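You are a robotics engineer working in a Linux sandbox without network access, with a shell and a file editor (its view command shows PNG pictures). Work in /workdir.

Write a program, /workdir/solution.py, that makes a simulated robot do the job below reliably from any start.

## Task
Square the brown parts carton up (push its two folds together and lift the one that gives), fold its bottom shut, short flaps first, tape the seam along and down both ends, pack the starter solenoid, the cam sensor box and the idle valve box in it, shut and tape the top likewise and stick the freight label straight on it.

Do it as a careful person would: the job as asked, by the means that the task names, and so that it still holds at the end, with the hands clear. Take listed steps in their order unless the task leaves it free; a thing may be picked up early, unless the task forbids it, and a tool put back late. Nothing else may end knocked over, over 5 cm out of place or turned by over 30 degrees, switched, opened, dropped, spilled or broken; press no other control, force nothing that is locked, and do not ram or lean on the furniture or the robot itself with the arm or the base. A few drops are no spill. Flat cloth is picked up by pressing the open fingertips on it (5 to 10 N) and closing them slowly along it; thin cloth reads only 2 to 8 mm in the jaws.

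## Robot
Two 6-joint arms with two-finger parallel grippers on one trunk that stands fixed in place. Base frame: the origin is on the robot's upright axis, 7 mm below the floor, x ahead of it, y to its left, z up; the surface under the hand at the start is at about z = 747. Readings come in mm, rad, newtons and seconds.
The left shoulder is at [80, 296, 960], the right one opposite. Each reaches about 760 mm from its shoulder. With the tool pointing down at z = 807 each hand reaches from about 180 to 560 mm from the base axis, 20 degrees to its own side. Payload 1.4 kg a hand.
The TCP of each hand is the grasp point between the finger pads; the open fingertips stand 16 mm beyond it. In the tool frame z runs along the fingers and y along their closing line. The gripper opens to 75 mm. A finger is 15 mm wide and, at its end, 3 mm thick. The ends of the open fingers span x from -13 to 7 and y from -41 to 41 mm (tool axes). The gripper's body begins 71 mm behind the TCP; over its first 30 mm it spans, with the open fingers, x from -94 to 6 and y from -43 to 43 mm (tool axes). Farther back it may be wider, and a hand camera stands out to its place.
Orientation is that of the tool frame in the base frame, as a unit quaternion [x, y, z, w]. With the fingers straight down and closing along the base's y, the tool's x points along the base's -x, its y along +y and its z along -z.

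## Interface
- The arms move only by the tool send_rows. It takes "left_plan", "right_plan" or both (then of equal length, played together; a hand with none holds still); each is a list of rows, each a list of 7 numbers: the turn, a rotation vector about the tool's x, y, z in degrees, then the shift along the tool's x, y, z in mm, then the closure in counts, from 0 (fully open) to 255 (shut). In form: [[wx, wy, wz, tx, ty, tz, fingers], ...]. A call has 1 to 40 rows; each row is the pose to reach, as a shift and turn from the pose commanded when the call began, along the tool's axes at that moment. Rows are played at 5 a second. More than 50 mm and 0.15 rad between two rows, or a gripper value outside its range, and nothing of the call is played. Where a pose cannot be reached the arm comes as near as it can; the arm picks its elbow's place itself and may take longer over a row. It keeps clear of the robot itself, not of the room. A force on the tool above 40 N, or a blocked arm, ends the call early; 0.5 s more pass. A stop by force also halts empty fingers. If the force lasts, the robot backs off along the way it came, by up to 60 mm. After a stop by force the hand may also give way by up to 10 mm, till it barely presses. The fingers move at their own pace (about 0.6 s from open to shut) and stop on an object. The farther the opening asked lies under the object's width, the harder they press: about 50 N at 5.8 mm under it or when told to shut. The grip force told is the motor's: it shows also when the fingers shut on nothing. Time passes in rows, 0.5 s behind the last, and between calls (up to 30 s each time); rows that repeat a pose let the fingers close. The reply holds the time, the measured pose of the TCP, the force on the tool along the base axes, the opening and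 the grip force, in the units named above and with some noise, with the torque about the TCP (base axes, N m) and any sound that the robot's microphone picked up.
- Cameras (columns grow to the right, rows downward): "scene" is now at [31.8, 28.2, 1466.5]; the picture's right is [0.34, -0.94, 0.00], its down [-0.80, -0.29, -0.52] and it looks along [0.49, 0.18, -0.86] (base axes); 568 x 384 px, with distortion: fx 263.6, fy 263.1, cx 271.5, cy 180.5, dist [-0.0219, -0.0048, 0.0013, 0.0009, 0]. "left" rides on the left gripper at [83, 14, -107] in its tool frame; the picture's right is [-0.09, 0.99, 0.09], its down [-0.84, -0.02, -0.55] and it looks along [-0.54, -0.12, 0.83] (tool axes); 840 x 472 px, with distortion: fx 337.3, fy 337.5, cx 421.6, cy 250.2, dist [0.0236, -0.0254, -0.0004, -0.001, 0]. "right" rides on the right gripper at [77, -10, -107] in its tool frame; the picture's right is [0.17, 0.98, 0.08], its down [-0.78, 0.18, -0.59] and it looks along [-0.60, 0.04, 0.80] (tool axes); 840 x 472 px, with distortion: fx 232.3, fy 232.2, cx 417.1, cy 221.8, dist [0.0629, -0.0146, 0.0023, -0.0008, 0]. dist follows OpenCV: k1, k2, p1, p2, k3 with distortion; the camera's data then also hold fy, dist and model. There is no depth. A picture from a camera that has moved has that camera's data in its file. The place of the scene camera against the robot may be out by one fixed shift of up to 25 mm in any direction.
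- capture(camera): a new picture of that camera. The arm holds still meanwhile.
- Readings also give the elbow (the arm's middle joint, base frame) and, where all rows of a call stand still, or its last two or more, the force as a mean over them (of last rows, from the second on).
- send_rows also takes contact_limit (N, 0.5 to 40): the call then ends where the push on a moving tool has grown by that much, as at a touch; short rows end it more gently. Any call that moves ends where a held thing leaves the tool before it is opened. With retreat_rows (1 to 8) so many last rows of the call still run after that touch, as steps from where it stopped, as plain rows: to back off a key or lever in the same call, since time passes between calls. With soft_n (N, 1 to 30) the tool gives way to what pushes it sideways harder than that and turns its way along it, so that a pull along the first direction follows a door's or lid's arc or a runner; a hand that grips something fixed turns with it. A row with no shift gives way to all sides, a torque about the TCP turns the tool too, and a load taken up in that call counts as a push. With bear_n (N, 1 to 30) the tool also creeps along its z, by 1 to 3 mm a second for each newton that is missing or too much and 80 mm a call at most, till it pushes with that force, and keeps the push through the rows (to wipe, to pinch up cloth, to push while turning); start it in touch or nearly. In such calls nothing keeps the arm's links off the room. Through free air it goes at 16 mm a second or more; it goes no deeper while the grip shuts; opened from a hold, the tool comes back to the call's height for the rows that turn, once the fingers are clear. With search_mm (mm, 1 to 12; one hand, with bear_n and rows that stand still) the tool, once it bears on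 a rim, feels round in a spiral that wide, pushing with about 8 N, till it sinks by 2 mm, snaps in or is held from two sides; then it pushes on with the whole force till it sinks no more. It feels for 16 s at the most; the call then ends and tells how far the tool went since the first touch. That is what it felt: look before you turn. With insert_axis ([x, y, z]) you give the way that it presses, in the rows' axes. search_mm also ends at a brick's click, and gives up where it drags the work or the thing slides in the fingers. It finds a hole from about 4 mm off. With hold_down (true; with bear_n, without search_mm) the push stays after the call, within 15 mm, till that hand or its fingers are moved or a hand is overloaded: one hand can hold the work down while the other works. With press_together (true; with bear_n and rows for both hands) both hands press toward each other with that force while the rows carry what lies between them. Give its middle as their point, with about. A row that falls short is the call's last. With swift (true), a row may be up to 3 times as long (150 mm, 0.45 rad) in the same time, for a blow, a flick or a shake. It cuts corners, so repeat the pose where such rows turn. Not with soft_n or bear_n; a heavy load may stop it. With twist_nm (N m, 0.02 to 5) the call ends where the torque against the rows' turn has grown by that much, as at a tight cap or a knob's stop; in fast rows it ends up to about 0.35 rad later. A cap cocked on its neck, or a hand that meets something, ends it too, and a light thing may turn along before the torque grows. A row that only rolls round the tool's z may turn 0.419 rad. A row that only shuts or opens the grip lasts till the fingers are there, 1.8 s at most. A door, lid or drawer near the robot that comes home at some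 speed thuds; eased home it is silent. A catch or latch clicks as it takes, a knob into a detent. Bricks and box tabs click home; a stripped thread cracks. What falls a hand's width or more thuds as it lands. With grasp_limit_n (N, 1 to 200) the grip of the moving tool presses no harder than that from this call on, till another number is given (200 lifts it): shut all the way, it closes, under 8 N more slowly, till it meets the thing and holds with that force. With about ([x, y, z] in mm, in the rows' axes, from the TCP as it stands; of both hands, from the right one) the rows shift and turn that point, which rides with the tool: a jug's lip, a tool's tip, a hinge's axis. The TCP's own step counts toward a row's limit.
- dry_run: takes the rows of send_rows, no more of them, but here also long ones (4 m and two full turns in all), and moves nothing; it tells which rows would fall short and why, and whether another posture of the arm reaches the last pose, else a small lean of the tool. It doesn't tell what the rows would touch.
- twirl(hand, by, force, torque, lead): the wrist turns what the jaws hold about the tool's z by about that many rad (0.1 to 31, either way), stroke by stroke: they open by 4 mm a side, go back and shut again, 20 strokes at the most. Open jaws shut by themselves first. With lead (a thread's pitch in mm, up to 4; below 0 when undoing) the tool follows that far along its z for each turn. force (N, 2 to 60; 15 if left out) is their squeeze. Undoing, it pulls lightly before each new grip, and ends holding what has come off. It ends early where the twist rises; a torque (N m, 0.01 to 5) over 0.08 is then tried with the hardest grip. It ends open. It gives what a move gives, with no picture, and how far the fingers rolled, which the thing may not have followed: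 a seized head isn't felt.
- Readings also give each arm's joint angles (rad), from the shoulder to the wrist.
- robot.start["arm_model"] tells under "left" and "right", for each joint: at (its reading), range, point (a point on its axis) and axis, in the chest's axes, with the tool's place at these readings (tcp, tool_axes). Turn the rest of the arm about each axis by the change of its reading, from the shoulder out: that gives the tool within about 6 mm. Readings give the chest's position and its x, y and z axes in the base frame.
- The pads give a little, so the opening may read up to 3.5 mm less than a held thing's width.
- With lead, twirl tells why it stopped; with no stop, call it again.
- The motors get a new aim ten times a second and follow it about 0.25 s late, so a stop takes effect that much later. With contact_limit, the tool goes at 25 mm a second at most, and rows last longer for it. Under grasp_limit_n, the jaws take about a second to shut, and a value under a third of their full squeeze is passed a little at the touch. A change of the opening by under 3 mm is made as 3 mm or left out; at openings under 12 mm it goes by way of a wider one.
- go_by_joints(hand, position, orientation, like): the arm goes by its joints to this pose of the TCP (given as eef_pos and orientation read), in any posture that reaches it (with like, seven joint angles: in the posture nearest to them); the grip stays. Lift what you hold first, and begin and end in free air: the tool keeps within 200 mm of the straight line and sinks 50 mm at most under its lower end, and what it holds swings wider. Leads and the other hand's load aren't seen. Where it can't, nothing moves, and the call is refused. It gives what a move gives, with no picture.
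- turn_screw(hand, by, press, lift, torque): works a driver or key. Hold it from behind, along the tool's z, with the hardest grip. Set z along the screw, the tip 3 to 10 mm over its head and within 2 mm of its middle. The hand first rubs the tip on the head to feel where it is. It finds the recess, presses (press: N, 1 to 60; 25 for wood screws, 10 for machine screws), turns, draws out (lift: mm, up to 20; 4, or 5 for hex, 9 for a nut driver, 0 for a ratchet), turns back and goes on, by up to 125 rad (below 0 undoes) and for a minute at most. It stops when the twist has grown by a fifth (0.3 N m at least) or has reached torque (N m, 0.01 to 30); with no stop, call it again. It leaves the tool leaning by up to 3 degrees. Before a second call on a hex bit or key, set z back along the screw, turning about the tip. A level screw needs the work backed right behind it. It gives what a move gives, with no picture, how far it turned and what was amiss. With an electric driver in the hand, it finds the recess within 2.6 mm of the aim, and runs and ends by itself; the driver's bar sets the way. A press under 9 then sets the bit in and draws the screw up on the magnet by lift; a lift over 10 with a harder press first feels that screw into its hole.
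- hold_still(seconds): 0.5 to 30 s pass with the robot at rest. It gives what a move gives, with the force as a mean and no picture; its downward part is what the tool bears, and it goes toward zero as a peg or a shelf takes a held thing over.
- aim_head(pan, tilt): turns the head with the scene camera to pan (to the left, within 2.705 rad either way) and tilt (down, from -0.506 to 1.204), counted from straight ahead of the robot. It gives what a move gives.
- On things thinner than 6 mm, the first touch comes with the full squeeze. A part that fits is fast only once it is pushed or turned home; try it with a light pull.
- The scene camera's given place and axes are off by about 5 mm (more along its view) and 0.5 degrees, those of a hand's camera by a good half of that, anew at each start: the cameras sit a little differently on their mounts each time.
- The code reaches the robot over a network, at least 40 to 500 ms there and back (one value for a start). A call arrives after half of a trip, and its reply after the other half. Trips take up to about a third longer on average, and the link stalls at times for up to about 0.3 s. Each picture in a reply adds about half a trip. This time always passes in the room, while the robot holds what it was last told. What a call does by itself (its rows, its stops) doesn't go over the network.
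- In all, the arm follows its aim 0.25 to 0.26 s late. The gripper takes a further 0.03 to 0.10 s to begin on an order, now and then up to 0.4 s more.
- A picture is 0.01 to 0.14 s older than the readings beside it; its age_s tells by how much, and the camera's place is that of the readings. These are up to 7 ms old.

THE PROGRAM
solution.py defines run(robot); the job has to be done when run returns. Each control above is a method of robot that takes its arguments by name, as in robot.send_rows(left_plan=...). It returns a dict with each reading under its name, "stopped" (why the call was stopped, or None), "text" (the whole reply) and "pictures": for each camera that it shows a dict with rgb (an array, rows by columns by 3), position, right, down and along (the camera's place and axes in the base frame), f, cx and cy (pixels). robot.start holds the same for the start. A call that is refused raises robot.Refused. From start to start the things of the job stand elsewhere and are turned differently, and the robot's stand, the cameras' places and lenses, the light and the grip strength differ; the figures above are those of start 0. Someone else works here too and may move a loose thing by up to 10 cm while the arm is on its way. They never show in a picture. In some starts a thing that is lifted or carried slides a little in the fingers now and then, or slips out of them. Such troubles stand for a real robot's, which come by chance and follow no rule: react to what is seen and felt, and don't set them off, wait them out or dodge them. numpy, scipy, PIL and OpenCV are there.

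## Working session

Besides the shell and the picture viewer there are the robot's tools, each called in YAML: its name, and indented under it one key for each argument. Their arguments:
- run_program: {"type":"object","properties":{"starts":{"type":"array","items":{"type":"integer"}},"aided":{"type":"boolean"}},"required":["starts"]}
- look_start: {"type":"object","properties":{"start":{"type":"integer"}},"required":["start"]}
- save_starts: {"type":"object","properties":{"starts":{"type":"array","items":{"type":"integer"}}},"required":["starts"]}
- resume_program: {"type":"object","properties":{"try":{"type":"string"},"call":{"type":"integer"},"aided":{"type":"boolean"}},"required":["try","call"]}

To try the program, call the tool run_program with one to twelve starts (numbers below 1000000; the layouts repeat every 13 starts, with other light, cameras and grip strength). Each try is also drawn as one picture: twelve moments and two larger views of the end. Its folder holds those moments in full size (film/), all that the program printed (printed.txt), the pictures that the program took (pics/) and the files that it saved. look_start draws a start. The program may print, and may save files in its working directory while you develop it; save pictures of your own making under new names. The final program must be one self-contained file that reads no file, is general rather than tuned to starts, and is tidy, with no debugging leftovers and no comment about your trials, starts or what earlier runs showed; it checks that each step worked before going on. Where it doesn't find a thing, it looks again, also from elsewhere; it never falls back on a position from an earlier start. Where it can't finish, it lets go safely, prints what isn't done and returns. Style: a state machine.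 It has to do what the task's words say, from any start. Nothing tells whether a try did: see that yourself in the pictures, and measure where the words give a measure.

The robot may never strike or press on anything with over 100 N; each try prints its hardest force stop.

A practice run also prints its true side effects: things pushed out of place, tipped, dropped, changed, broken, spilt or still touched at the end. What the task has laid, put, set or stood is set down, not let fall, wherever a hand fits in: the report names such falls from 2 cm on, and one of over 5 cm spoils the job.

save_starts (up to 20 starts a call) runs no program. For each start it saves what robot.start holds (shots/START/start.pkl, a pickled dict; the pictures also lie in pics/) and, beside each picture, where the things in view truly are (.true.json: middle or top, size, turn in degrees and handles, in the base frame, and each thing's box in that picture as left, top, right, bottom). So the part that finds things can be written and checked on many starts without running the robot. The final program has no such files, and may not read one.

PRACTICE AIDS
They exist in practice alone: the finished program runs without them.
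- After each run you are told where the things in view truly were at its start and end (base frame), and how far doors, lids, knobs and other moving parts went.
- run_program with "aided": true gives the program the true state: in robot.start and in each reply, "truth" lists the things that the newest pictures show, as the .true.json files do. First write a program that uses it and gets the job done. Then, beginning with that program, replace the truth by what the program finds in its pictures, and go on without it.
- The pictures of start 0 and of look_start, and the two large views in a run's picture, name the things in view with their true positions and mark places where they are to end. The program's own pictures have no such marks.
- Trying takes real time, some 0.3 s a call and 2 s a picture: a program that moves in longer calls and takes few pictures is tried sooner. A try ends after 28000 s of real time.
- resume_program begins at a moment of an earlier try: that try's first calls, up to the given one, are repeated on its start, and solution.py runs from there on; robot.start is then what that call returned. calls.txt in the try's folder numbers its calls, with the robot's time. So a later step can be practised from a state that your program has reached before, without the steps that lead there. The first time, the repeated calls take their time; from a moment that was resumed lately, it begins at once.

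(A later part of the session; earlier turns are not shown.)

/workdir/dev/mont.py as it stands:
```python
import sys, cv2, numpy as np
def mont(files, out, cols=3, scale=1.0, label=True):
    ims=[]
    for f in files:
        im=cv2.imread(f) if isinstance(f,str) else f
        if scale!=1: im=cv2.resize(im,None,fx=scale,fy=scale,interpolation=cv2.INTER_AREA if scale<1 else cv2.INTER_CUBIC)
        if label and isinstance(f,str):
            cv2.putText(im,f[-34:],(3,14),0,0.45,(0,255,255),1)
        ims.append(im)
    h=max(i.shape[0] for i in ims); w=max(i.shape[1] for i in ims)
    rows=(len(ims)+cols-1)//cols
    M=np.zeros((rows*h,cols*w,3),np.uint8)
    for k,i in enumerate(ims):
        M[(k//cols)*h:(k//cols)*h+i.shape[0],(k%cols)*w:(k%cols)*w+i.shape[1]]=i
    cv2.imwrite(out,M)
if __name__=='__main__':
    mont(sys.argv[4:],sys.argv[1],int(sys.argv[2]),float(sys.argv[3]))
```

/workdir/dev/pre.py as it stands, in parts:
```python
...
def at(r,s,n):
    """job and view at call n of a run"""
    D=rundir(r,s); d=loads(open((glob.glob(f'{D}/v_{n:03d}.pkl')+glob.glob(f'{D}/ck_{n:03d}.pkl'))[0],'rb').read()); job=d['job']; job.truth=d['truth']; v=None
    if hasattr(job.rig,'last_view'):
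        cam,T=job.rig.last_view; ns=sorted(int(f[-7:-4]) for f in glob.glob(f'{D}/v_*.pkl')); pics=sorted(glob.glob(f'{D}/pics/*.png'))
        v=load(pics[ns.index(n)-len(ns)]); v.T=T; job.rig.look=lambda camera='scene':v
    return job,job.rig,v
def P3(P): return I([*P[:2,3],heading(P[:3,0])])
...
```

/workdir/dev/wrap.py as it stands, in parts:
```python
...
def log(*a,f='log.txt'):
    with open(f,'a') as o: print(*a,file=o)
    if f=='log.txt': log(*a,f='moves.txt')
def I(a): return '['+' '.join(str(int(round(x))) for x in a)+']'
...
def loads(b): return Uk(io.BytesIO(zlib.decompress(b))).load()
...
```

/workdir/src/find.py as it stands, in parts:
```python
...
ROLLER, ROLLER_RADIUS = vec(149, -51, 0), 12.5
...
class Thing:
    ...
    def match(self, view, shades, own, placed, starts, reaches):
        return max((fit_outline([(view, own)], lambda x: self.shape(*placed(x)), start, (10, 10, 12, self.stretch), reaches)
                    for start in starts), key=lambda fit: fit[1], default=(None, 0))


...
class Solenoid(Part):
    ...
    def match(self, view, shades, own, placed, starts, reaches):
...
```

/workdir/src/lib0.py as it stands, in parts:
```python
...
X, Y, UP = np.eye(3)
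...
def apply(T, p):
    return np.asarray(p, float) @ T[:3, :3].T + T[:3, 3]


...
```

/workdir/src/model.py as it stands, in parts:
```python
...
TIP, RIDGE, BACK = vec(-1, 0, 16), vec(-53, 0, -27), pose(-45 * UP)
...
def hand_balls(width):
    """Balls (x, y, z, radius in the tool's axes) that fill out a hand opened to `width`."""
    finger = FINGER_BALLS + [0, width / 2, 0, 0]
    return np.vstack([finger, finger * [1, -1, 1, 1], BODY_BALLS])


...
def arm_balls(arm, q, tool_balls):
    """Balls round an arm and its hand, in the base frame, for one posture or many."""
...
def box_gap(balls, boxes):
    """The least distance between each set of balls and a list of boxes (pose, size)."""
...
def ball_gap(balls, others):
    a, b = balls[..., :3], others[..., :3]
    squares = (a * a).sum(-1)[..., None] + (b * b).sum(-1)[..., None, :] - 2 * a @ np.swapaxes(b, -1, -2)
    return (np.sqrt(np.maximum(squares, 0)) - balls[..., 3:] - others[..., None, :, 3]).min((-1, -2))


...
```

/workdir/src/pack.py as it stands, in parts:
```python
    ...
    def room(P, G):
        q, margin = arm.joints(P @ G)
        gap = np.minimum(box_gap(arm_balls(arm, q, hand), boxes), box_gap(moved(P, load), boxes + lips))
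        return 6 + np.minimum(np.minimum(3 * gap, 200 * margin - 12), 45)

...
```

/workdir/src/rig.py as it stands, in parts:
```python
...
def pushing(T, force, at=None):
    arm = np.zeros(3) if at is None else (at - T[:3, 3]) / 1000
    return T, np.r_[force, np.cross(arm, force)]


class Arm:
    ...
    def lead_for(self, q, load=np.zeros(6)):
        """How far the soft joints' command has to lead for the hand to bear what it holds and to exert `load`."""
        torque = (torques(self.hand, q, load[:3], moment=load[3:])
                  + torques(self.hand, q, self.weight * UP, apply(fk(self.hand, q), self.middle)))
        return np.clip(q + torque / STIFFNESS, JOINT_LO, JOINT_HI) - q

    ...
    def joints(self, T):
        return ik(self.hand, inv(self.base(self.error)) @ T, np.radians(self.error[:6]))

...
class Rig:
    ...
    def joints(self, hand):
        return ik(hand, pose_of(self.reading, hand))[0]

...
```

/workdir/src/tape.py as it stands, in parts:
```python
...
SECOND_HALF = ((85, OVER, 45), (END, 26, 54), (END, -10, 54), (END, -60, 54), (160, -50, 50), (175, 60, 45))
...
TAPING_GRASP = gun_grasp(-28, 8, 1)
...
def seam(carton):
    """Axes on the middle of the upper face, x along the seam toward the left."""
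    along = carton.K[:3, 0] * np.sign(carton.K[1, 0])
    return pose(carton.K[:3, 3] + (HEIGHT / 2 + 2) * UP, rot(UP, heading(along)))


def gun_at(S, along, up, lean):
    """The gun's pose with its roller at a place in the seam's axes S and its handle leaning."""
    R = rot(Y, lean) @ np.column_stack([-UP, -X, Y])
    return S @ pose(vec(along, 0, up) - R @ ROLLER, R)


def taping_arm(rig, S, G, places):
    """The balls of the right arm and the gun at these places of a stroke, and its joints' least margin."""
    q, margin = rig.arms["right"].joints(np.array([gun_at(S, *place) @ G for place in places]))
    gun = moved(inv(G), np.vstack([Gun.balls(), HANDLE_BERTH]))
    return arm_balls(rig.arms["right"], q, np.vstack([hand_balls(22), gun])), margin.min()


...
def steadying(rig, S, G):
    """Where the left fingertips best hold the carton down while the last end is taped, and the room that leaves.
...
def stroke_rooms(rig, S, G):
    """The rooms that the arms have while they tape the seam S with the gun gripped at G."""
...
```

```bash
cd /workdir && sed -n '218,222p;262,263p' runs/099_start79/calls.txt | cut -c1-400; cat dev/pre.py; cat src/rig.py
```

```text
218 488.7 s send_rows
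219 490.6 s send_rows
220 492.4 s send_rows
221 496.4 s send_rows
222 498.4 s send_rows
262 597.4 s send_rows
263 599.3 s send_rows
import os,json,glob,sys,time
for _f in ['src/'+m for m in 'lib0 vis0 rig calib model plan see find fold tape turn pack top label job'.split()]: exec(compile(open(f'/workdir/{_f}.py').read(),f'/workdir/{_f}.py','exec'))
_w=open('/workdir/dev/wrap.py').read()
exec(compile(_w if 'WRAP' in globals() else _w.split("@around(Rig,'play')")[0],'/workdir/dev/wrap.py','exec'))
sys.path.insert(0,'/workdir/dev')
from mont import mont
LAY=pickle.load(open('/workdir/dev/lay.pkl','rb')); LS=[0,1,2,3,4,5,6,7,9,10,11,12]
def load(f):
    d=json.load(open(f[:-4]+'.json')); d['rgb']=cv2.imread(f)[...,::-1]; return View(d)
def loadsnap(f):
    v=View.__new__(View); v.__dict__.update(pickle.load(open(f[:-4]+'.pkl','rb'))); v.rgb=cv2.imread(f)[...,::-1].copy(); return v
def overlay(view,solids,scale=2,col=(0,255,255),im=None):
    if im is None: im=cv2.resize(view.rgb[...,::-1],None,fx=scale,fy=scale,interpolation=cv2.INTER_CUBIC)
    for p in view.project(np.concatenate(solids)[:,0]): cv2.circle(im,tuple(np.round((p+.5)*scale-.5).astype(int).tolist()),int(scale>2),col,-1)
    return im
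def world(s):
    """job with things found from the data run 078"""
    d=pickle.load(open(f'/workdir/runs/078_start{s}/ck_cal.pkl','rb'))
    class R: start=pickle.load(open('/workdir/shots/8/start.pkl','rb')); Refused=KeyboardInterrupt
    job=Job(R); rig=job.rig
    for h in HANDS: rig.arms[h].__dict__.update(d['rig']['arms'][h])
    for k in ('reading','scene_error','table'): setattr(rig,k,d['rig'][k])
    rig.room=fixtures(rig.table)
    p=np.concatenate(pickle.load(open('/workdir/dev/inl.pkl','rb'))[s]); p=p[cKDTree(p).query_ball_point(p,35,return_length=True)>=5][:,:2]+rig.scene_error[:2]; rig.outline=cv2.convexHull(p.astype(np.float32))
    v=loadsnap(glob.glob(f'/workdir/runs/078_start{s}/s_*_m.png')[0]); rig.look=lambda camera='scene':v
    job.state=job.find_things(); del rig.look
    return job
def rundir(r,s=None): return sorted(glob.glob(f'/workdir/runs/{r:03d}_start{"*" if s is None else s}'))[0]
def at(r,s,n):
    """job and view at call n of a run"""
    D=rundir(r,s); d=loads(open((glob.glob(f'{D}/v_{n:03d}.pkl')+glob.glob(f'{D}/ck_{n:03d}.pkl'))[0],'rb').read()); job=d['job']; job.truth=d['truth']; v=None
    if hasattr(job.rig,'last_view'):
        cam,T=job.rig.last_view; ns=sorted(int(f[-7:-4]) for f in glob.glob(f'{D}/v_*.pkl')); pics=sorted(glob.glob(f'{D}/pics/*.png'))
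        v=load(pics[ns.index(n)-len(ns)]); v.T=T; job.rig.look=lambda camera='scene':v
    return job,job.rig,v
def P3(P): return I([*P[:2,3],heading(P[:3,0])])
_world=world
def world(s): return loads(open('/workdir/runs/079_start8/ck_046.pkl','rb').read())['job'] if s==8 else _world(s)
class Failed(Exception):
    """A step of the job cannot be finished."""


class Slipped(Failed):
    """What the fingers held has left them."""


OPEN, SHUT = 0, 255
STIFFNESS = vec(80, 80, 80, 10, 10, 10)
PARK = {"left": vec(-0.45, 0.2, 1.5, 1.35, 1.57, 0.0), "right": vec(-1.15, 0.2, 1.5, 1.35, 1.57, -0.6)}


def closure(width):
    return 255 * (1 - min(max(width, 0.0), 75.0) / 75.0)


def apart(A, B):
    """How far two poses lie apart in mm, a turn counting as its arc at a third of a metre."""
    return max(np.linalg.norm(A[:3, 3] - B[:3, 3]), 330 * np.linalg.norm(rotvec(A[:3, :3].T @ B[:3, :3])))


def tip_at(point, R, tip=(0, 0, 16)):
    """The tool pose that puts a point of the tool, by default the fingertips, at `point`."""
    return pose(point - R @ np.asarray(tip, float), R)


def pushing(T, force, at=None):
    arm = np.zeros(3) if at is None else (at - T[:3, 3]) / 1000
    return T, np.r_[force, np.cross(arm, force)]


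class Arm:
    """One arm: its calibration (joint offsets, base and camera mount) and its last command."""

    def __init__(self, hand, start):
        self.hand = hand
        self.error = np.zeros(18)
        self.command = pose_of(start, hand)
        self.mount = inv(self.command) @ View(start["pictures"][hand]).T
        self.grip, self.adrift, self.shunned = OPEN, False, ()
        self.load = np.zeros(6)
        self.lead = np.zeros(6)
        self.take()

    def take(self, balls=np.zeros((0, 4)), weight=0.0, middle=np.zeros(3), seat=None):
        """Notes what the hand holds: balls round it, its weight and its centre of mass, all in the tool's axes,
        and a pose of the tool at which it can be set down."""
        self.held, self.weight, self.middle, self.seat = balls, weight, middle, seat

    def lead_for(self, q, load=np.zeros(6)):
        """How far the soft joints' command has to lead for the hand to bear what it holds and to exert `load`."""
        torque = (torques(self.hand, q, load[:3], moment=load[3:])
                  + torques(self.hand, q, self.weight * UP, apply(fk(self.hand, q), self.middle)))
        return np.clip(q + torque / STIFFNESS, JOINT_LO, JOINT_HI) - q

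    def base(self, error):
        foot = pose([60, 300 * SIDE[self.hand], SHOULDER_Z - 40])
        return foot @ small_pose(error[6:12]) @ inv(foot)

    def tool(self, q, error=None):
        error = self.error if error is None else error
        return self.base(error) @ fk(self.hand, q + np.radians(error[:6]))

    def camera(self, q, error=None):
        error = self.error if error is None else error
        return self.tool(q, error) @ self.mount @ small_pose(error[12:])

    def joints(self, T):
        return ik(self.hand, inv(self.base(self.error)) @ T, np.radians(self.error[:6]))

    def aim(self):
        return self.tool(ik(self.hand, self.command)[0] - self.lead)

    def shun(self, T):
        """Notes a pose that the hand did not get to, so that later plans keep away from it."""
        self.shunned += (self.joints(T)[0],)


class Rig:
    """Moves both arms in calibrated coordinates, takes calibrated pictures and keeps what is known of the room."""

    def __init__(self, robot):
        self.robot = robot
        self.reading = robot.start
        self.arms = {h: Arm(h, robot.start) for h in HANDS}
        self.scene_error = np.zeros(6)
        self.table = 742.0
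        self.outline = self.card_seen = None
        self.room, self.things, self.heard = {}, {}, []

    def joints(self, hand):
        return ik(hand, pose_of(self.reading, hand))[0]

    def tool(self, hand):
        return self.arms[hand].tool(self.joints(hand))

    def aim(self, hand):
        return self.arms[hand].aim()

    def opening(self, hand):
        return self.reading[hand + "_opening"]

    def margin(self, hand, T):
        return self.arms[hand].joints(T)[1]

    def raw_view(self, camera):
        return View(self.robot.capture(camera=camera)["pictures"][camera])

    def scene_pose(self, T, error):
        return pose(T[:3, 3] + error[:3], small_pose(error)[:3, :3] @ T[:3, :3])

    def look(self, camera="scene"):
        view = self.raw_view(camera)
        if camera == "scene":
            view.T = self.scene_pose(view.T, self.scene_error)
        else:
            arm = self.arms[camera]
            view.T = arm.camera(ik(camera, view.T @ inv(arm.mount))[0])
        return view

    def in_short_rows(self, paths):
        rows = [{h: ik(h, self.arms[h].command)[0] for h in paths}]
        for goal in zip(*paths.values()):
            last, goal = rows[-1], dict(zip(paths, goal))
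            length = max(apart(fk(h, last[h]), fk(h, goal[h])) for h in paths)
            count = 1 if length < 47 else math.ceil(length / 35)
            rows += [{h: last[h] + (goal[h] - last[h]) * k / count for h in paths} for k in range(1, count + 1)]
        return {h: [row[h] for row in rows[1:]] for h in paths}

    def play(self, paths, grips=None, **options):
        """Plays lists of joint readings, one a row."""
        for hand, grip in (grips or {}).items():
            self.arms[hand].grip = grip
        paths, self.heard = self.in_short_rows(paths), []
        count = len(next(iter(paths.values())))
        size = math.ceil(count / math.ceil(count / 40))
        for first in range(0, count, size):
            plans = {}
            for hand, path in paths.items():
                arm = self.arms[hand]
                steps = [inv(arm.command) @ fk(hand, q) for q in path[first:first + size]]
                plans[hand + "_plan"] = [
                    [*np.degrees(rotvec(D[:3, :3])).tolist(), *D[:3, 3].tolist(), float(arm.grip)] for D in steps]
            self.reading = self.robot.send_rows(**plans, **options)
            self.heard += [sound for line in self.reading["text"].splitlines() if line.startswith("heard:")
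                           for sound in line[6:].replace(",", " ").split()]
            self.check_arrival({hand: path[first:first + size][-1] for hand, path in paths.items()})

    def check_arrival(self, goals):
        stopped, short = self.reading["stopped"], False
        for hand, arm in self.arms.items():
            missed = False
            if hand in goals:
                arm.command = fk(hand, goals[hand])
                if f"{hand} hand out of reach" in self.reading["text"]:
                    arm.adrift, missed = True, apart(self.tool(hand), arm.aim()) > 15
            if missed:
                arm.shun(arm.aim())
            if stopped or missed:
                arm.command, arm.adrift, short = pose_of(self.reading, hand), True, True
                arm.load, arm.lead = np.zeros(6), arm.lead_for(self.joints(hand))
        if stopped:
            raise (Slipped if "left the tool" in stopped else Failed)(f"a move ended early, {stopped.split(';')[0]}")
        if short:
            raise Failed("a move fell short")

    def move(self, speed=150.0, rest=1, grips=None, options=None, **ways):
        """Straight lines through each hand's tool poses, in step. A pose may come with the push to exert there."""
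        ways = {h: [k if isinstance(k, tuple) else (k, np.zeros(6)) for k in (w if isinstance(w, list) else [w])]
                for h, w in ways.items()}
        last = {h: (self.aim(h), self.arms[h].load) for h in ways}
        paths, leads = {h: [] for h in ways}, {}
        for k in range(max(map(len, ways.values()))):
            goal = {h: w[min(k, len(w) - 1)] for h, w in ways.items()}
            length = max(apart(last[h][0], goal[h][0]) + 6 * np.linalg.norm((goal[h][1] - last[h][1])[:3])
                         + 30 * np.linalg.norm((goal[h][1] - last[h][1])[3:]) for h in ways)
            count = max(1, math.ceil(length / (speed / 5)))
            for h in ways:
                for s in np.arange(1, count + 1) / count:
                    T, load = blend(last[h][0], goal[h][0], s), (1 - s) * last[h][1] + s * goal[h][1]
                    q, margin = self.arms[h].joints(T)
                    if margin < -0.03:
                        raise Failed(f"a pose is out of the {h} hand's reach")
                    leads[h] = self.arms[h].lead_for(q, load)
                    paths[h].append(q + leads[h])
            last = goal
        for h in ways:
            self.arms[h].load, self.arms[h].lead = last[h][1], leads[h]
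        self.play({h: p + p[-1:] * rest for h, p in paths.items()}, grips, **(options or {}))

    def swing(self, rest=1, grips=None, step=44.0, **goals):
        """Joint-space moves through the joint readings or tool poses given for each hand."""
        paths = {}
        for hand, way in goals.items():
            arm = self.arms[hand]
            last, paths[hand] = ik(hand, arm.command)[0], []
            for goal in [way] if isinstance(way, np.ndarray) else way:
                if goal.ndim == 2:
                    goal, margin = arm.joints(goal)
                    if margin < -0.03:
                        raise Failed(f"a pose is out of the {hand} hand's reach")
                arm.load, arm.lead = np.zeros(6), arm.lead_for(goal)
                goal = goal + arm.lead
                probe = [fk(hand, q) for q in np.linspace(last, goal, 13)]
                rate = max(apart(a, b) for a, b in zip(probe, probe[1:]))
                paths[hand] += list(np.linspace(last, goal, max(1, math.ceil(12 * rate / step)) + 1)[1:])
                last = goal
        count = max(map(len, paths.values())) + rest
        self.play({h: p + p[-1:] * (count - len(p)) for h, p in paths.items()}, grips)

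    def anchor(self, hand):
        """Rows count from the last command, which a stop leaves unknown; this commands a known pose again."""
        arm = self.arms[hand]
        with suppress(self.robot.Refused):
            self.reading = self.robot.go_by_joints(hand=hand, position=arm.command[:3, 3].tolist(),
                                                   orientation=Rot.from_matrix(arm.command[:3, :3]).as_quat().tolist())
            arm.adrift = False

    def grip(self, rows=4, options=None, **grips):
        paths = {h: [ik(h, self.arms[h].command)[0]] * rows for h in grips}
        self.play(paths, grips, **(options or {}))
```

```bash
cd /workdir && cat src/lib0.py | sed -n 60,145p; cat src/plan.py
```

```text
    W = np.array([[0, -z, y], [z, 0, -x], [-y, x, 0]])
    deg = np.asarray(deg, float)[..., None, None]
    return np.eye(3) + sind(deg) * W + (1 - cosd(deg)) * (W @ W)


def turn(axis, deg):
    return pose(np.zeros(3), rot(axis, deg))


def inv(T):
    return pose(-T[:3, :3].T @ T[:3, 3], T[:3, :3].T)


def apply(T, p):
    return np.asarray(p, float) @ T[:3, :3].T + T[:3, 3]


def rotvec(R):
    return Rot.from_matrix(R).as_rotvec()


def blend(A, B, s):
    part = Rot.from_rotvec(s * rotvec(A[:3, :3].T @ B[:3, :3])).as_matrix()
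    return pose(A[:3, 3] + s * (B[:3, 3] - A[:3, 3]), A[:3, :3] @ part)


def links(hand, q):
    """Shoulder, elbow, the two wrist points, the wrist's axis and the tool's pose, for one posture or many."""
    s, q = SIDE[hand], np.moveaxis(np.degrees(q), -1, 0)
    R = rot(UP, -s * q[0])
    shoulder = vec(60, 300 * s, SHOULDER_Z) + R @ vec(20, 0, 0)
    elbow = shoulder + R @ rot(Y, q[1]) @ vec(0, 0, UPPER)
    pitch = elbow + R @ rot(Y, q[1] + q[2] - 90) @ vec(245, 0, 60)
    R = R @ rot(Y, q[1] + q[2] + q[3] - 180)
    wrist, axis = pitch + R @ vec(0, 0, -WRIST), R @ X
    R = R @ rot(X, s * (q[4] - 90)) @ rot(UP, s * q[5]) * vec(-1, 1, -1)
    return shoulder, elbow, pitch, wrist, axis, pose(wrist + R @ vec(TOOL_X, 0, TOOL_Z), R)


def fk(hand, q):
    return links(hand, q)[-1]


def ik(hand, T, offsets=0.0):
    """Joint readings for one tool pose or many, and how far (rad) they stay inside their ranges."""
    s, R = SIDE[hand], T[..., :3, :3]
    w = T[..., :3, 3] - R @ vec(TOOL_X, 0, TOOL_Z) - vec(60, 300 * s, SHOULDER_Z)
    azimuth = np.arctan2(w[..., 1], w[..., 0])
    R = rot(UP, -np.degrees(azimuth)) @ R
    pitch = np.arctan2(-R[..., 0, 2], -R[..., 2, 2])
    side = np.arcsin(np.clip(R[..., 1, 2], -1, 1))
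    R = rot(X, -np.degrees(side)) @ rot(Y, -np.degrees(pitch)) @ R
    roll = np.arctan2(-R[..., 0, 1], R[..., 1, 1])
    r = np.hypot(w[..., 0], w[..., 1]) - 20 + WRIST * np.sin(pitch)
    h = w[..., 2] + WRIST * np.cos(pitch)
    d = np.hypot(r, h)
    bend = np.arccos(np.clip((d * d - UPPER ** 2 - FORE ** 2) / (2 * UPPER * FORE), -1, 1))
    q2 = np.arctan2(r, h) - np.arctan2(FORE * np.sin(bend), UPPER + FORE * np.cos(bend))
    q3 = bend + FORE_BEND
    q = np.stack([-s * azimuth, q2, q3, pitch + np.pi - q2 - q3, np.pi / 2 + s * side, s * roll], -1) - offsets
    return q, np.minimum(np.minimum(q - JOINT_LO, JOINT_HI - q).min(-1), (UPPER + FORE - 4 - d) / 100)


def pose_of(reading, hand):
    return pose(reading[hand + "_eef_pos"], Rot.from_quat(reading[hand + "_orientation"]).as_matrix())


def joint_axes(hand, q):
    """A point on each joint's axis, the axes, and the tool's pose."""
    s = SIDE[hand]
    shoulder, elbow, pitch, wrist, swing, T = links(hand, q)
    across = vec(math.sin(s * q[0]), math.cos(q[0]), 0)
    points = np.array([vec(60, 300 * s, SHOULDER_Z), shoulder, elbow, pitch, wrist, wrist])
    return points, np.array([-s * UP, across, across, across, s * swing, -s * T[:3, 2]]), T


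def torques(hand, q, force, at=None, moment=(0, 0, 0)):
    """Joint torques (N m) that put a force (N) on the point `at`, the TCP if none is given."""
    points, axes, T = joint_axes(hand, q)
    arm = (T[:3, 3] if at is None else at) - points
    return np.sum(axes * (np.cross(arm / 1000, force) + moment), 1)


def small_pose(x):
    """A pose from a shift (mm) and a rotation vector (degrees)."""
    return pose(x[:3], cv2.Rodrigues(np.radians(x[3:6]))[0])
OTHER = {"left": "right", "right": "left"}
ASIDE = (rot(UP, np.arange(0, 360, 2))[:, None] @ rot(Y, (0, 15, 30, 50)) @ X).reshape(-1, 3).T


def fixtures(table):
    """The bench, the robot's own shelf and mast, and the room on the left in which the rack stands, as boxes."""
    return {"bench": [(pose([600, 0, table - 100]), (1200, 2400, 200))],
            "robot": [(pose([-50, 0, 800]), (400, 824, 204)), (pose([-20, 0, 1200]), (140, 140, 700))],
            "rack": [(pose([0, 760, 1000]), (960, 400, 2000)), (pose([0, 660, 1000]), (270, 400, 2000))]}


def tool_balls(arm, width=None):
    return np.vstack([hand_balls(75 * (1 - arm.grip / 255) if width is None else width), arm.held])


def clearance(rig, hand, q, skip=(), width=None):
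    """How far the arm, at each of the postures q, stays from the room and from the other arm."""
    arm, other = rig.arms[hand], rig.arms[OTHER[hand]]
    balls = arm_balls(arm, q, tool_balls(arm, width))
    gap = box_gap(balls, [box for name, boxes in rig.room.items() if name not in skip for box in boxes])
    if "arm" in skip:
        return gap
    return np.minimum(gap, ball_gap(balls, arm_balls(other, rig.joints(other.hand), tool_balls(other))))


def leeway(rig, hand, ways, skip=(), width=None):
    """For each way (a series of tool poses) the least room to spare: mm of clearance, or 0.01 rad in a joint."""
    q, margin = rig.arms[hand].joints(ways)
    for posture in rig.arms[hand].shunned:
        margin = np.minimum(margin, 3 * np.abs(q - posture).max(-1) - 0.3)
    spare = 100 * margin.min(-1)
    good = np.flatnonzero(spare > 0)
    for part in np.array_split(good, 1 + len(good) * q.shape[1] // 1500):
        if len(part):
            spare[part] = np.minimum(spare[part], clearance(rig, hand, q[part], skip, width).min(-1))
    return spare


def handiest(rig, ways, width, room, complaint, liking=0.0, hands=HANDS, skip=("carton", "arm")):
    """The hand and the way that leave most room, no way counting for more than its own `room`."""
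    spare = np.array([np.minimum(leeway(rig, hand, ways, skip, width), room) for hand in hands])
    if spare.max() <= 0:
        raise Failed(complaint)
    hand, way = np.unravel_index(np.argmax(np.where(spare > 0, spare + liking, -1e9)), spare.shape)
    return hands[hand], ways[way]


def swept(rig, hand, ways, width):
    """The balls of an arm along each of these ways."""
    return arm_balls(rig.arms[hand], rig.arms[hand].joints(ways)[0], hand_balls(width))


def route(rig, hand, goal, skip, width):
    """Postures that lead the arm to `goal` clear of the room: straight if it can, else by one or two detours."""
    start, chance = rig.joints(hand), np.random.default_rng(0)
    ends = clearance(rig, hand, np.array([start, goal]), skip, width)

    def clear(q, berth):
        wanted = np.minimum(ends[0] - 3 + berth * np.abs(q - start).max(1), ends[1] - 3 + berth * np.abs(q - goal).max(1))
        return clearance(rig, hand, q, skip, width) >= np.minimum(wanted, berth)

    def free(a, b, berth):
        q = np.linspace(a, b, 8 + int(25 * np.abs(b - a).max()))
        return clear(q[3::5], berth).all() and clear(q, berth).all()

    def length(*way):
        return np.linalg.norm(np.diff([start, *way, goal], axis=0), axis=1).sum()

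    for berth, count in ((22, 150), (20, 500), (14, 500), (8, 800)):
        if free(start, goal, berth):
            return [goal]
        stops = start + chance.choice([0, 0.3, 0.5, 0.7, 1, 0, 1], (count, 1)) * (goal - start)
        stops += chance.uniform(0.1, 0.8, (count, 1)) * (0.6 * chance.normal(size=(count, 6)) - vec(0, 1, 0, 0, 0, 0))
        stops = np.clip(stops, JOINT_LO + 0.15, JOINT_HI - 0.15)
        firsts, lasts = [], []
        for q in sorted(stops[clear(stops, berth)], key=length):
            first, last = free(start, q, berth), free(q, goal, berth)
            if first and last:
                return [q, goal]
            firsts, lasts = firsts + [q] * int(first), lasts + [q] * int(last)
        pairs = [(a, b) for a in firsts for b in lasts]
        for a, b in sorted((pairs[k] for k in chance.permutation(len(pairs))[:600]), key=lambda pair: length(*pair)):
            if free(a, b, berth):
                return [a, b, goal]
    raise Failed(f"the {hand} arm finds no clear way")


def travel(rig, hand, goal, grip=None, skip=(), rest=1):
    """Takes a hand through free air to a tool pose or a posture."""
    arm = rig.arms[hand]
    if goal.ndim == 2:
        goal, margin = arm.joints(goal)
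        if margin < -0.03:
            raise Failed(f"a pose is out of the {hand} hand's reach")
    grip = arm.grip if grip is None else grip
    way = route(rig, hand, goal, skip, 75 * (1 - grip / 255))
    rig.swing(rest=rest, grips={hand: grip}, **{hand: way})


def descend(rig, hand, T):
    """Lowers an open hand on to a thing."""
    rig.move(speed=55, rest=2, **{hand: [pose(45 * UP) @ T, T]})
    if (rig.tool(hand) - T)[2, 3] > 14:
        rig.arms[hand].shun(T)
        rig.move(**{hand: pose(60 * UP) @ T})
        raise Failed(f"something is in the {hand} hand's way")


def park(rig, *hands):
    for hand in hands or HANDS:
        if np.abs(rig.joints(hand) - PARK[hand]).max() > 0.1:
            travel(rig, hand, PARK[hand])
        if rig.arms[hand].adrift:
            rig.anchor(hand)


def footing(rig, boxes, skip=("carton",)):
    """How far these boxes, as one body, stay beside or above everything on the bench."""
    own = (corners(boxes) @ ASIDE).max(0)
    return min(((corners([box]) @ ASIDE).min(0) - own).max()
               for name, others in rig.room.items() if name not in ("bench", *skip) for box in others)


def roomiest(choices, rooms, enough):
    """The first choice for which all that rooms(choice) yields is enough, or else the best; and its room."""
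    best = (-np.inf, None)
    for choice in choices:
        least = np.inf
        for room in rooms(choice):
            least = min(least, room)
            if least <= best[0]:
                break
        else:
            best = (least, choice)
        if best[0] >= enough:
            break
    return best[1], best[0]


def places_round(middle, *offsets):
    """All sums of a middle (x, y, yaw) and its three lists of offsets, the nearest first."""
    steps = np.stack(np.meshgrid(*offsets), -1).reshape(-1, 3)
    return middle + steps[np.argsort(np.linalg.norm(steps * [1, 1, 2.5], axis=1), kind="stable")]


def attitudes(direction, spread, step=12.0, rolls=20):
    """Tool attitudes, at every roll, whose fingers point within `spread` degrees of a direction."""
    R = frame(direction, np.cross(direction, [0.31, 0.17, 0.9]) + 1e-3 * Y)
    leans = [rot(rot(UP, a) @ X, lean) for lean in np.arange(0, spread + 1e-6, step)
             for a in np.linspace(0, 360, max(1, round(360 * sind(lean) / step)), endpoint=False)]
    return (R @ np.array(leans)[:, None] @ rot(UP, np.arange(0, 360, rolls))).reshape(-1, 3, 3)


def back_off(rig, hand):
    """Draws a hand out of wherever it is, by the first way that the arm can go."""
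    T, homeward = rig.tool(hand), unit((fk(hand, PARK[hand]) - rig.tool(hand))[:3, 3])
    for first in (-45 * T[:3, 2], 30 * UP, 30 * homeward):
        for then in (50 * UP, 25 * UP + 25 * homeward, 0 * UP):
            way = np.array([T, pose(first) @ T, pose(first + then) @ T])
            if rig.margin(hand, way).min() > -0.02 and first[2] > -5:
                return rig.move(speed=80, **{hand: list(way)})
```

```bash
cd /workdir && cat > /tmp/a.py <<'E'
exec(open('/workdir/dev/pre.py').read())
job,rig,v=at(99,79,202)
S=seam(job.carton); G=TAPING_GRASP
print(P3(S),S[2,3],[round(x) for x in stroke_rooms(rig,S,G)])
T,_=steadying(rig,S,G); ql=rig.arms['left'].joints(T)[0]; L=arm_balls(rig.arms['left'],ql[None],hand_balls(0))
for p in SECOND_HALF+((130,-4,54),(130,-30,54)):
    q,m=rig.arms['right'].joints(gun_at(S,*p)@G)
    B=taping_arm(rig,S,G,[p])[0]
    print(p,q.round(2).tolist(),round(float(m),2),ball_gap(L,B).round(),{n:round(float(box_gap(B,b).min())) for n,b in rig.room.items() if box_gap(B,b).min()<60})
print(rig.arms['right'].error, rig.arms['left'].error)
E
python3 /tmp/a.py; ls runs/099_start79/film
```

```text
[482 -112 145] 923.9013049135251 [38, 33, 56, 17, 18]
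(85, 12.5, 45) [0.88, -0.33, 2.43, -0.34, 1.6, -0.76] 0.62 [26.] {'carton': 1}
(129.5, 26, 54) [1.17, -0.29, 2.46, -0.42, 1.9, -0.89] 0.6 [23.] {'robot': 46, 'carton': 18}
(129.5, -10, 54) [1.17, -0.21, 2.56, -0.6, 1.9, -0.89] 0.5 [25.] {'robot': 46, 'carton': 0}
(129.5, -60, 54) [1.17, -0.04, 2.67, -0.88, 1.9, -0.89] 0.38 [45.] {'robot': 46, 'carton': 0}
(160, -50, 50) [1.24, -0.11, 2.61, -0.74, 1.96, -0.81] 0.45 [32.] {'robot': 33, 'carton': 31}
(175, 60, 45) [1.23, -0.33, 2.24, -0.13, 1.94, -0.72] 0.82 [41.] {'robot': 33, 'carton': 50}
(130, -4, 54) [1.17, -0.23, 2.54, -0.57, 1.9, -0.89] 0.51 [24.] {'robot': 45, 'carton': 1}
(130, -30, 54) [1.17, -0.15, 2.61, -0.71, 1.9, -0.89] 0.45 [31.] {'robot': 45, 'carton': 1}
[  0.2   0.6  -0.3  -5.7  -0.1  -1.1 -17.9  -2.9   4.4  -0.4  -0.5   0.   -0.    2.3  -3.5  -0.1  -0.1  -0.1] [-0.6 -0.3  0.2  3.8 -1.8 -0.6 19.1  2.  -1.7  0.2 -0.2  0.   0.5  0.7 -3.  -0.   0.2  0.1]
00_0s.png
01_54s.png
02_99s.png
03_150s.png
04_212s.png
05_278s.png
06_364s.png
07_384s.png
08_437s.png
09_523s.png
10_602s.png
11_653s.png
```

```bash
cd /workdir && cat src/model.py; grep -n "ball_gap\|arm_balls\|swept(" src/*.py | grep -v "^src/model"
```

```text
FINGER_BALLS = np.array([[-1, 1, 12, 4], [2, 2, 2, 5], [-10, 2, 2, 5], [-20, 3, -8, 5], [0, 4, -14, 7], [-16, 5, -20, 7],
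                         [-32, 5, -22, 6], [-2, 8, -35, 9], [-25, 8, -37, 10], [-48, 8, -39, 9], [-5, 12, -54, 12],
                         [-35, 12, -55, 12], [-62, 12, -56, 12], [-88, 12, -59, 10]], float)
BODY_BALLS = np.array([[x, y, -76, 17] for x in (-10, -44, -78) for y in (-35, 0, 35)]
                      + [[-44, 0, z, 30] for z in (-105, -140, -175)]
                      + [[x, 0, -126, 9] for x in (0, 20, 40, 60)] + [[86, 0, -122, 24]], float)
TIP, RIDGE, BACK = vec(-1, 0, 16), vec(-53, 0, -27), pose(-45 * UP)
LENGTH, WIDTH, HEIGHT, FLAP, CARD = 230.0, 160.0, 101.0, 80.0, 3.5


def hand_balls(width):
    """Balls (x, y, z, radius in the tool's axes) that fill out a hand opened to `width`."""
    finger = FINGER_BALLS + [0, width / 2, 0, 0]
    return np.vstack([finger, finger * [1, -1, 1, 1], BODY_BALLS])


def behind_tips():
    balls = hand_balls(0.0)
    return balls[balls[:, 2] < -5]


def moved(T, balls):
    centres = balls[:, :3] @ np.swapaxes(T[..., :3, :3], -1, -2) + T[..., None, :3, 3]
    return np.concatenate([centres, np.broadcast_to(balls[:, 3:], centres.shape[:-1] + (1,))], -1)


def arm_balls(arm, q, tool_balls):
    """Balls round an arm and its hand, in the base frame, for one posture or many."""
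    shoulder, elbow, pitch, wrist, axis, T = links(arm.hand, q + np.radians(arm.error[:6]))
    centres = [elbow + s * (pitch - elbow) for s in np.linspace(0, 1, 6)]
    over = np.cross(pitch - elbow, np.cross(pitch - wrist, axis)) / WRIST
    centres += [elbow + s * (pitch - elbow) + 0.24 * (1 - s) * over for s in (0.27, 0.48)]
    centres += [(shoulder + elbow) / 2, wrist + 62 * axis]
    base = arm.base(arm.error)
    centres = apply(base, np.stack(centres, -2))
    radii = np.broadcast_to(vec(60, 65, 58, 50, 42, 42, 57, 44, 48, 40)[:, None], centres.shape[:-1] + (1,))
    return np.concatenate([np.concatenate([centres, radii], -1), moved(base @ T, tool_balls)], -2)


def box_gap(balls, boxes):
    """The least distance between each set of balls and a list of boxes (pose, size)."""
    gap = np.full(balls.shape[:-2], 1e3)
    for T, size in boxes:
        d = np.abs(apply(inv(T), balls[..., :3])) - np.asarray(size) / 2
        d = np.sqrt((np.maximum(d, 0) ** 2).sum(-1)) + np.minimum(d.max(-1), 0)
        gap = np.minimum(gap, (d - balls[..., 3]).min(-1))
    return gap


def ball_gap(balls, others):
    a, b = balls[..., :3], others[..., :3]
    squares = (a * a).sum(-1)[..., None] + (b * b).sum(-1)[..., None, :] - 2 * a @ np.swapaxes(b, -1, -2)
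    return (np.sqrt(np.maximum(squares, 0)) - balls[..., 3:] - others[..., None, :, 3]).min((-1, -2))


def wall(K, side, square=90.0):
    """A wall's middle, x pointing out of it. Sides 0 to 3: right end, back, left end, front."""
    across = WIDTH / 2 * vec(cosd(square), sind(square), 0)
    place = (LENGTH / 2 * X, across + 2 * Y, -LENGTH / 2 * X, -across - 2 * Y)[side]
    return K @ pose(place, rot(UP, 90 * side + (0 if side % 2 else square - 90)))


def hinge(K, side, end=1, square=90.0):
    """A flap's hinge: x points out of the wall, z along the unfolded flap."""
    return wall(K, side, square) @ turn(X, 90 - 90 * end) @ pose([0, 0, HEIGHT / 2 - (0 if side % 2 else CARD)])


def carton_boxes(K, upper=(0, 0, 0, 0), lower=(0, 0, 0, 0), square=90.0):
    """The walls and flaps of the carton about its middle K (x along the seam), the flaps folded by those angles."""
    boxes = [(wall(K, side, square), (CARD, (WIDTH, LENGTH)[side % 2], HEIGHT)) for side in range(4)]
    return boxes + [(hinge(K, side, end, square) @ turn(Y, -angles[side]) @ pose([0, 0, FLAP / 2]),
                     (CARD, (WIDTH, LENGTH)[side % 2] - 6, FLAP))
                    for end, angles in ((1, upper), (-1, lower)) for side in range(4) if angles[side] is not None]


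def lying(table, x, y, yaw, square):
    """The middle of a carton that lies on its front wall, whose middle is at x, y, the bottom toward the robot."""
    return (pose([x, y, table + CARD / 2], rot(UP, yaw) @ rot(X, 90))
            @ pose([WIDTH / 2 * cosd(square), WIDTH / 2 * sind(square) + 2, 0]))


class Carton:
    """The carton's middle K, the angle between its walls, and how far its bottom and top flaps are folded."""

    def __init__(self, K, square=90.0, bottom=(0, 0, 0, 0), top=(0, 0, 0, 0)):
        self.K, self.square, self.bottom, self.top = K, square, np.array(bottom, float), np.array(top, float)

    def boxes(self, K=None):
        return carton_boxes(self.K if K is None else K, self.bottom, self.top, self.square)

    def shifted(self, x, y, yaw):
        return pose(self.K[:3, 3] + [x, y, 0], rot(UP, yaw) @ self.K[:3, :3])

    def placed(self, x, y, yaw):
        """Its pose at x, y, turned the short way till its seam runs along yaw."""
        return self.shifted(x - self.K[0, 3], y - self.K[1, 3], wrap(yaw - heading(self.K[:3, 0]), 180))

    def at(self, K):
        return Carton(K, self.square, self.bottom, self.top)

    def become(self, rig, other):
        vars(self).update(vars(other))
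        rig.room["carton"] = self.boxes()

    def flaps(self, end):
        return self.bottom if end > 0 else self.top

    def folded(self, end, side, angle):
        other = self.at(self.K)
        other.flaps(end)[side] = angle
        return other


def outline_balls(boxes, radius=4.0):
    points = np.concatenate(box_edges(boxes))[::4, 0]
    return np.column_stack([points, np.full(len(points), radius)])
src/fold.py:102:    right = swept(rig, "right", ways[b, 1:4], 0)
src/fold.py:103:    gap = np.array([ball_gap(left, right).min(1) for left in swept(rig, "left", ways[a, 1:4], 0)])
src/fold.py:241:    room = np.minimum(room, [ball_gap(balls, other_balls.reshape(-1, 4)) - 20 for balls in swept(rig, hand, G, 40)])
src/fold.py:256:    helped = neighbour and steady(rig, carton, end, [neighbour], OTHER[hand], swept(rig, hand, way, 40), 9)
src/fold.py:284:    steadied = any(steady(rig, carton, BOTTOM, sides, OTHER[hand], swept(rig, hand, way[::2], 75))
src/label.py:16:                           1.5 * box_gap(arm_balls(arm, arm.joints(E @ G)[0], BODY_BALLS), near))
src/pack.py:33:        gap = np.minimum(box_gap(arm_balls(arm, q, hand), boxes), box_gap(moved(P, load), boxes + lips))
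src/plan.py:19:    balls = arm_balls(arm, q, tool_balls(arm, width))
src/plan.py:23:    return np.minimum(gap, ball_gap(balls, arm_balls(other, rig.joints(other.hand), tool_balls(other))))
src/plan.py:48:def swept(rig, hand, ways, width):
src/plan.py:50:    return arm_balls(rig.arms[hand], rig.arms[hand].joints(ways)[0], hand_balls(width))
src/see.py:179:        balls = arm_balls(arm, rig.joints(hand), tool_balls(arm, width) if loads else hand_balls(width))
src/tape.py:113:    return arm_balls(rig.arms["right"], q, np.vstack([hand_balls(22), gun])), margin.min()
src/tape.py:134:        spare[good] = np.minimum(spare[good], ball_gap(arm_balls(left, q[good], hand_balls(0)), right))
src/tape.py:147:    holding = arm_balls(rig.arms["left"], rig.arms["left"].joints(holds)[0], hand_balls(50))
src/tape.py:148:    yield ball_gap(holding[[0, 0, 1, 1, 2]], taping[:5]).min() - 12
src/top.py:40:    held = np.minimum(leeway(rig, holder, holds, ("carton", "arm"), 0), 3 * box_gap(swept(rig, holder, holds, 0), flaps).min(1) + 6)
src/top.py:44:    holding, folding = swept(rig, holder, holds[a], 0).reshape(len(a), 1, -1, 4), swept(rig, folder, ways[b, 3], 3)
src/top.py:45:    room = np.minimum(np.minimum(held[a, None], folded[b]), ball_gap(holding, folding[None]) - 15)
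```

```bash
cd /workdir && cat > /tmp/a.py <<'E'
exec(open('/workdir/dev/pre.py').read())
import copy,re
def nominal(arm):
    a=copy.copy(arm); a.error=np.zeros(18); return a
for r,ss in ((99,range(78,88)),(93,range(66,78))):
  for s in ss:
    D=glob.glob(f'/workdir/runs/{r:03d}_start{s}')
    if not D: continue
    ns=[int(l.split()[0]) for l in open(D[0]+'/log.txt') if re.match(r'\d+  grasp',l)][1::2]
    for n in ns[:2]:
        job=loads(open(f'{D[0]}/v_{n:03d}.pkl','rb').read())['job']; rig=job.rig
        S=seam(job.carton); G=TAPING_GRASP
        l,rr=rig.arms['left'],rig.arms['right']
        T,_=steadying(rig,S,G); ql=l.joints(T)[0]
        qlp=ql+l.lead_for(ql,pushing(T,-17*UP+4.5*S[:3,0],apply(T,TIP))[1])
        out=[]
        for p in ((85,12.5,45),(130,-10,54),(130,-35,54),(130,-58,54)):
            A=gun_at(S,*p); q=rr.joints(A@G)[0]
            qp=q+rr.lead_for(q,pushing(A@G,-5*S[:3,0],apply(A,ROLLER))[1])
            g=lambda a,qa,b,qb:int(ball_gap(arm_balls(a,qa,hand_balls(0)),arm_balls(b,qb,hand_balls(22))))
            out.append((g(l,ql,rr,q),g(nominal(l),ql,nominal(rr),q),g(nominal(l),qlp,nominal(rr),qp),int(box_gap(arm_balls(nominal(rr),qp,hand_balls(22)),rig.room['robot']))))
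        print(s,n,I(l.error[6:9]-rr.error[6:9]),out)
E
python3 /tmp/a.py
```

```text
78 203 [-3 6 -3] [(95, 92, 113, 109), (88, 83, 77, 56), (101, 94, 78, 56), (110, 107, 83, 55)]
78 451 [-3 6 -3] [(111, 106, 120, 104), (107, 101, 88, 50), (120, 113, 95, 49), (116, 116, 102, 39)]
79 202 [37 5 -6] [(90, 82, 72, 117), (91, 83, 62, 64), (104, 91, 70, 64), (116, 101, 80, 64)]
79 244 [37 5 -6] [(78, 81, 57, 122), (84, 79, 49, 71), (97, 87, 57, 70), (111, 97, 68, 70)]
80 208 [-10 1 0] [(97, 89, 109, 106), (91, 81, 73, 53), (105, 93, 75, 53), (113, 106, 81, 52)]
80 419 [-10 1 0] [(110, 102, 112, 94), (108, 98, 86, 35), (120, 112, 94, 35), (117, 126, 102, 34)]
81 202 [-13 0 0] [(87, 90, 93, 113), (89, 89, 71, 51), (104, 103, 76, 51), (113, 117, 82, 51)]
81 407 [-13 0 0] [(101, 102, 113, 106), (95, 95, 83, 53), (108, 108, 90, 52), (122, 121, 97, 36)]
82 202 [-2 -4 3] [(101, 102, 106, 114), (101, 102, 82, 57), (115, 116, 88, 57), (123, 126, 96, 57)]
82 410 [-2 -4 3] [(101, 100, 115, 121), (96, 96, 80, 82), (109, 108, 84, 62), (122, 121, 88, 39)]
83 241 [1 -1 0] [(88, 89, 101, 113), (86, 85, 71, 61), (99, 97, 73, 61), (112, 109, 79, 60)]
84 203 [-6 5 1] [(86, 81, 101, 119), (95, 84, 67, 58), (110, 97, 69, 57), (122, 111, 75, 57)]
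84 392 [-6 5 1] [(60, 84, 127, 117), (63, 84, 88, 77), (58, 73, 90, 64), (60, 68, 93, 41)]
85 202 [-1 -2 2] [(83, 91, 100, 113), (82, 86, 71, 62), (96, 100, 75, 61), (107, 112, 80, 60)]
85 410 [-1 -2 2] [(98, 105, 114, 125), (99, 103, 82, 72), (114, 118, 88, 61), (112, 114, 95, 37)]
86 204 [-4 7 0] [(85, 93, 83, 118), (96, 104, 73, 59), (111, 116, 78, 59), (122, 125, 86, 59)]
86 424 [-4 7 0] [(65, 65, 105, 100), (82, 80, 92, 46), (78, 78, 74, 40), (79, 81, 61, 17)]
87 214 [12 5 -5] [(90, 88, 79, 114), (88, 90, 63, 63), (101, 99, 68, 63), (113, 106, 77, 62)]
87 400 [12 5 -5] [(110, 86, 95, 119), (117, 112, 87, 66), (132, 115, 97, 57), (135, 115, 100, 34)]
66 203 [34 6 -8] [(88, 89, 74, 117), (87, 80, 61, 65), (100, 87, 66, 65), (113, 97, 75, 64)]
67 210 [-8 3 2] [(99, 89, 109, 98), (92, 81, 73, 45), (105, 92, 77, 44), (106, 104, 83, 44)]
69 202 [-7 -1 4] [(83, 85, 87, 117), (97, 98, 71, 76), (112, 112, 74, 75), (128, 127, 79, 75)]
70 202 [0 1 -1] [(88, 87, 98, 108), (88, 85, 69, 56), (100, 97, 73, 55), (113, 109, 79, 55)]
70 434 [0 1 -1] [(115, 111, 128, 119), (105, 101, 90, 75), (117, 113, 92, 49), (121, 123, 98, 26)]
74 214 [17 6 -5] [(88, 86, 78, 113), (85, 88, 61, 62), (97, 95, 66, 61), (110, 103, 75, 61)]
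76 203 [-6 5 4] [(86, 81, 100, 99), (83, 74, 68, 44), (95, 85, 70, 44), (108, 97, 77, 44)]
76 478 [-6 5 4] [(112, 104, 120, 106), (104, 94, 85, 57), (117, 106, 92, 51), (122, 119, 100, 29)]
77 215 [2 0 -3] [(91, 93, 102, 116), (89, 91, 75, 59), (101, 104, 78, 59), (114, 116, 83, 59)]
77 430 [2 0 -3] [(110, 111, 124, 119), (100, 101, 88, 67), (105, 108, 93, 58), (97, 100, 101, 35)]
```

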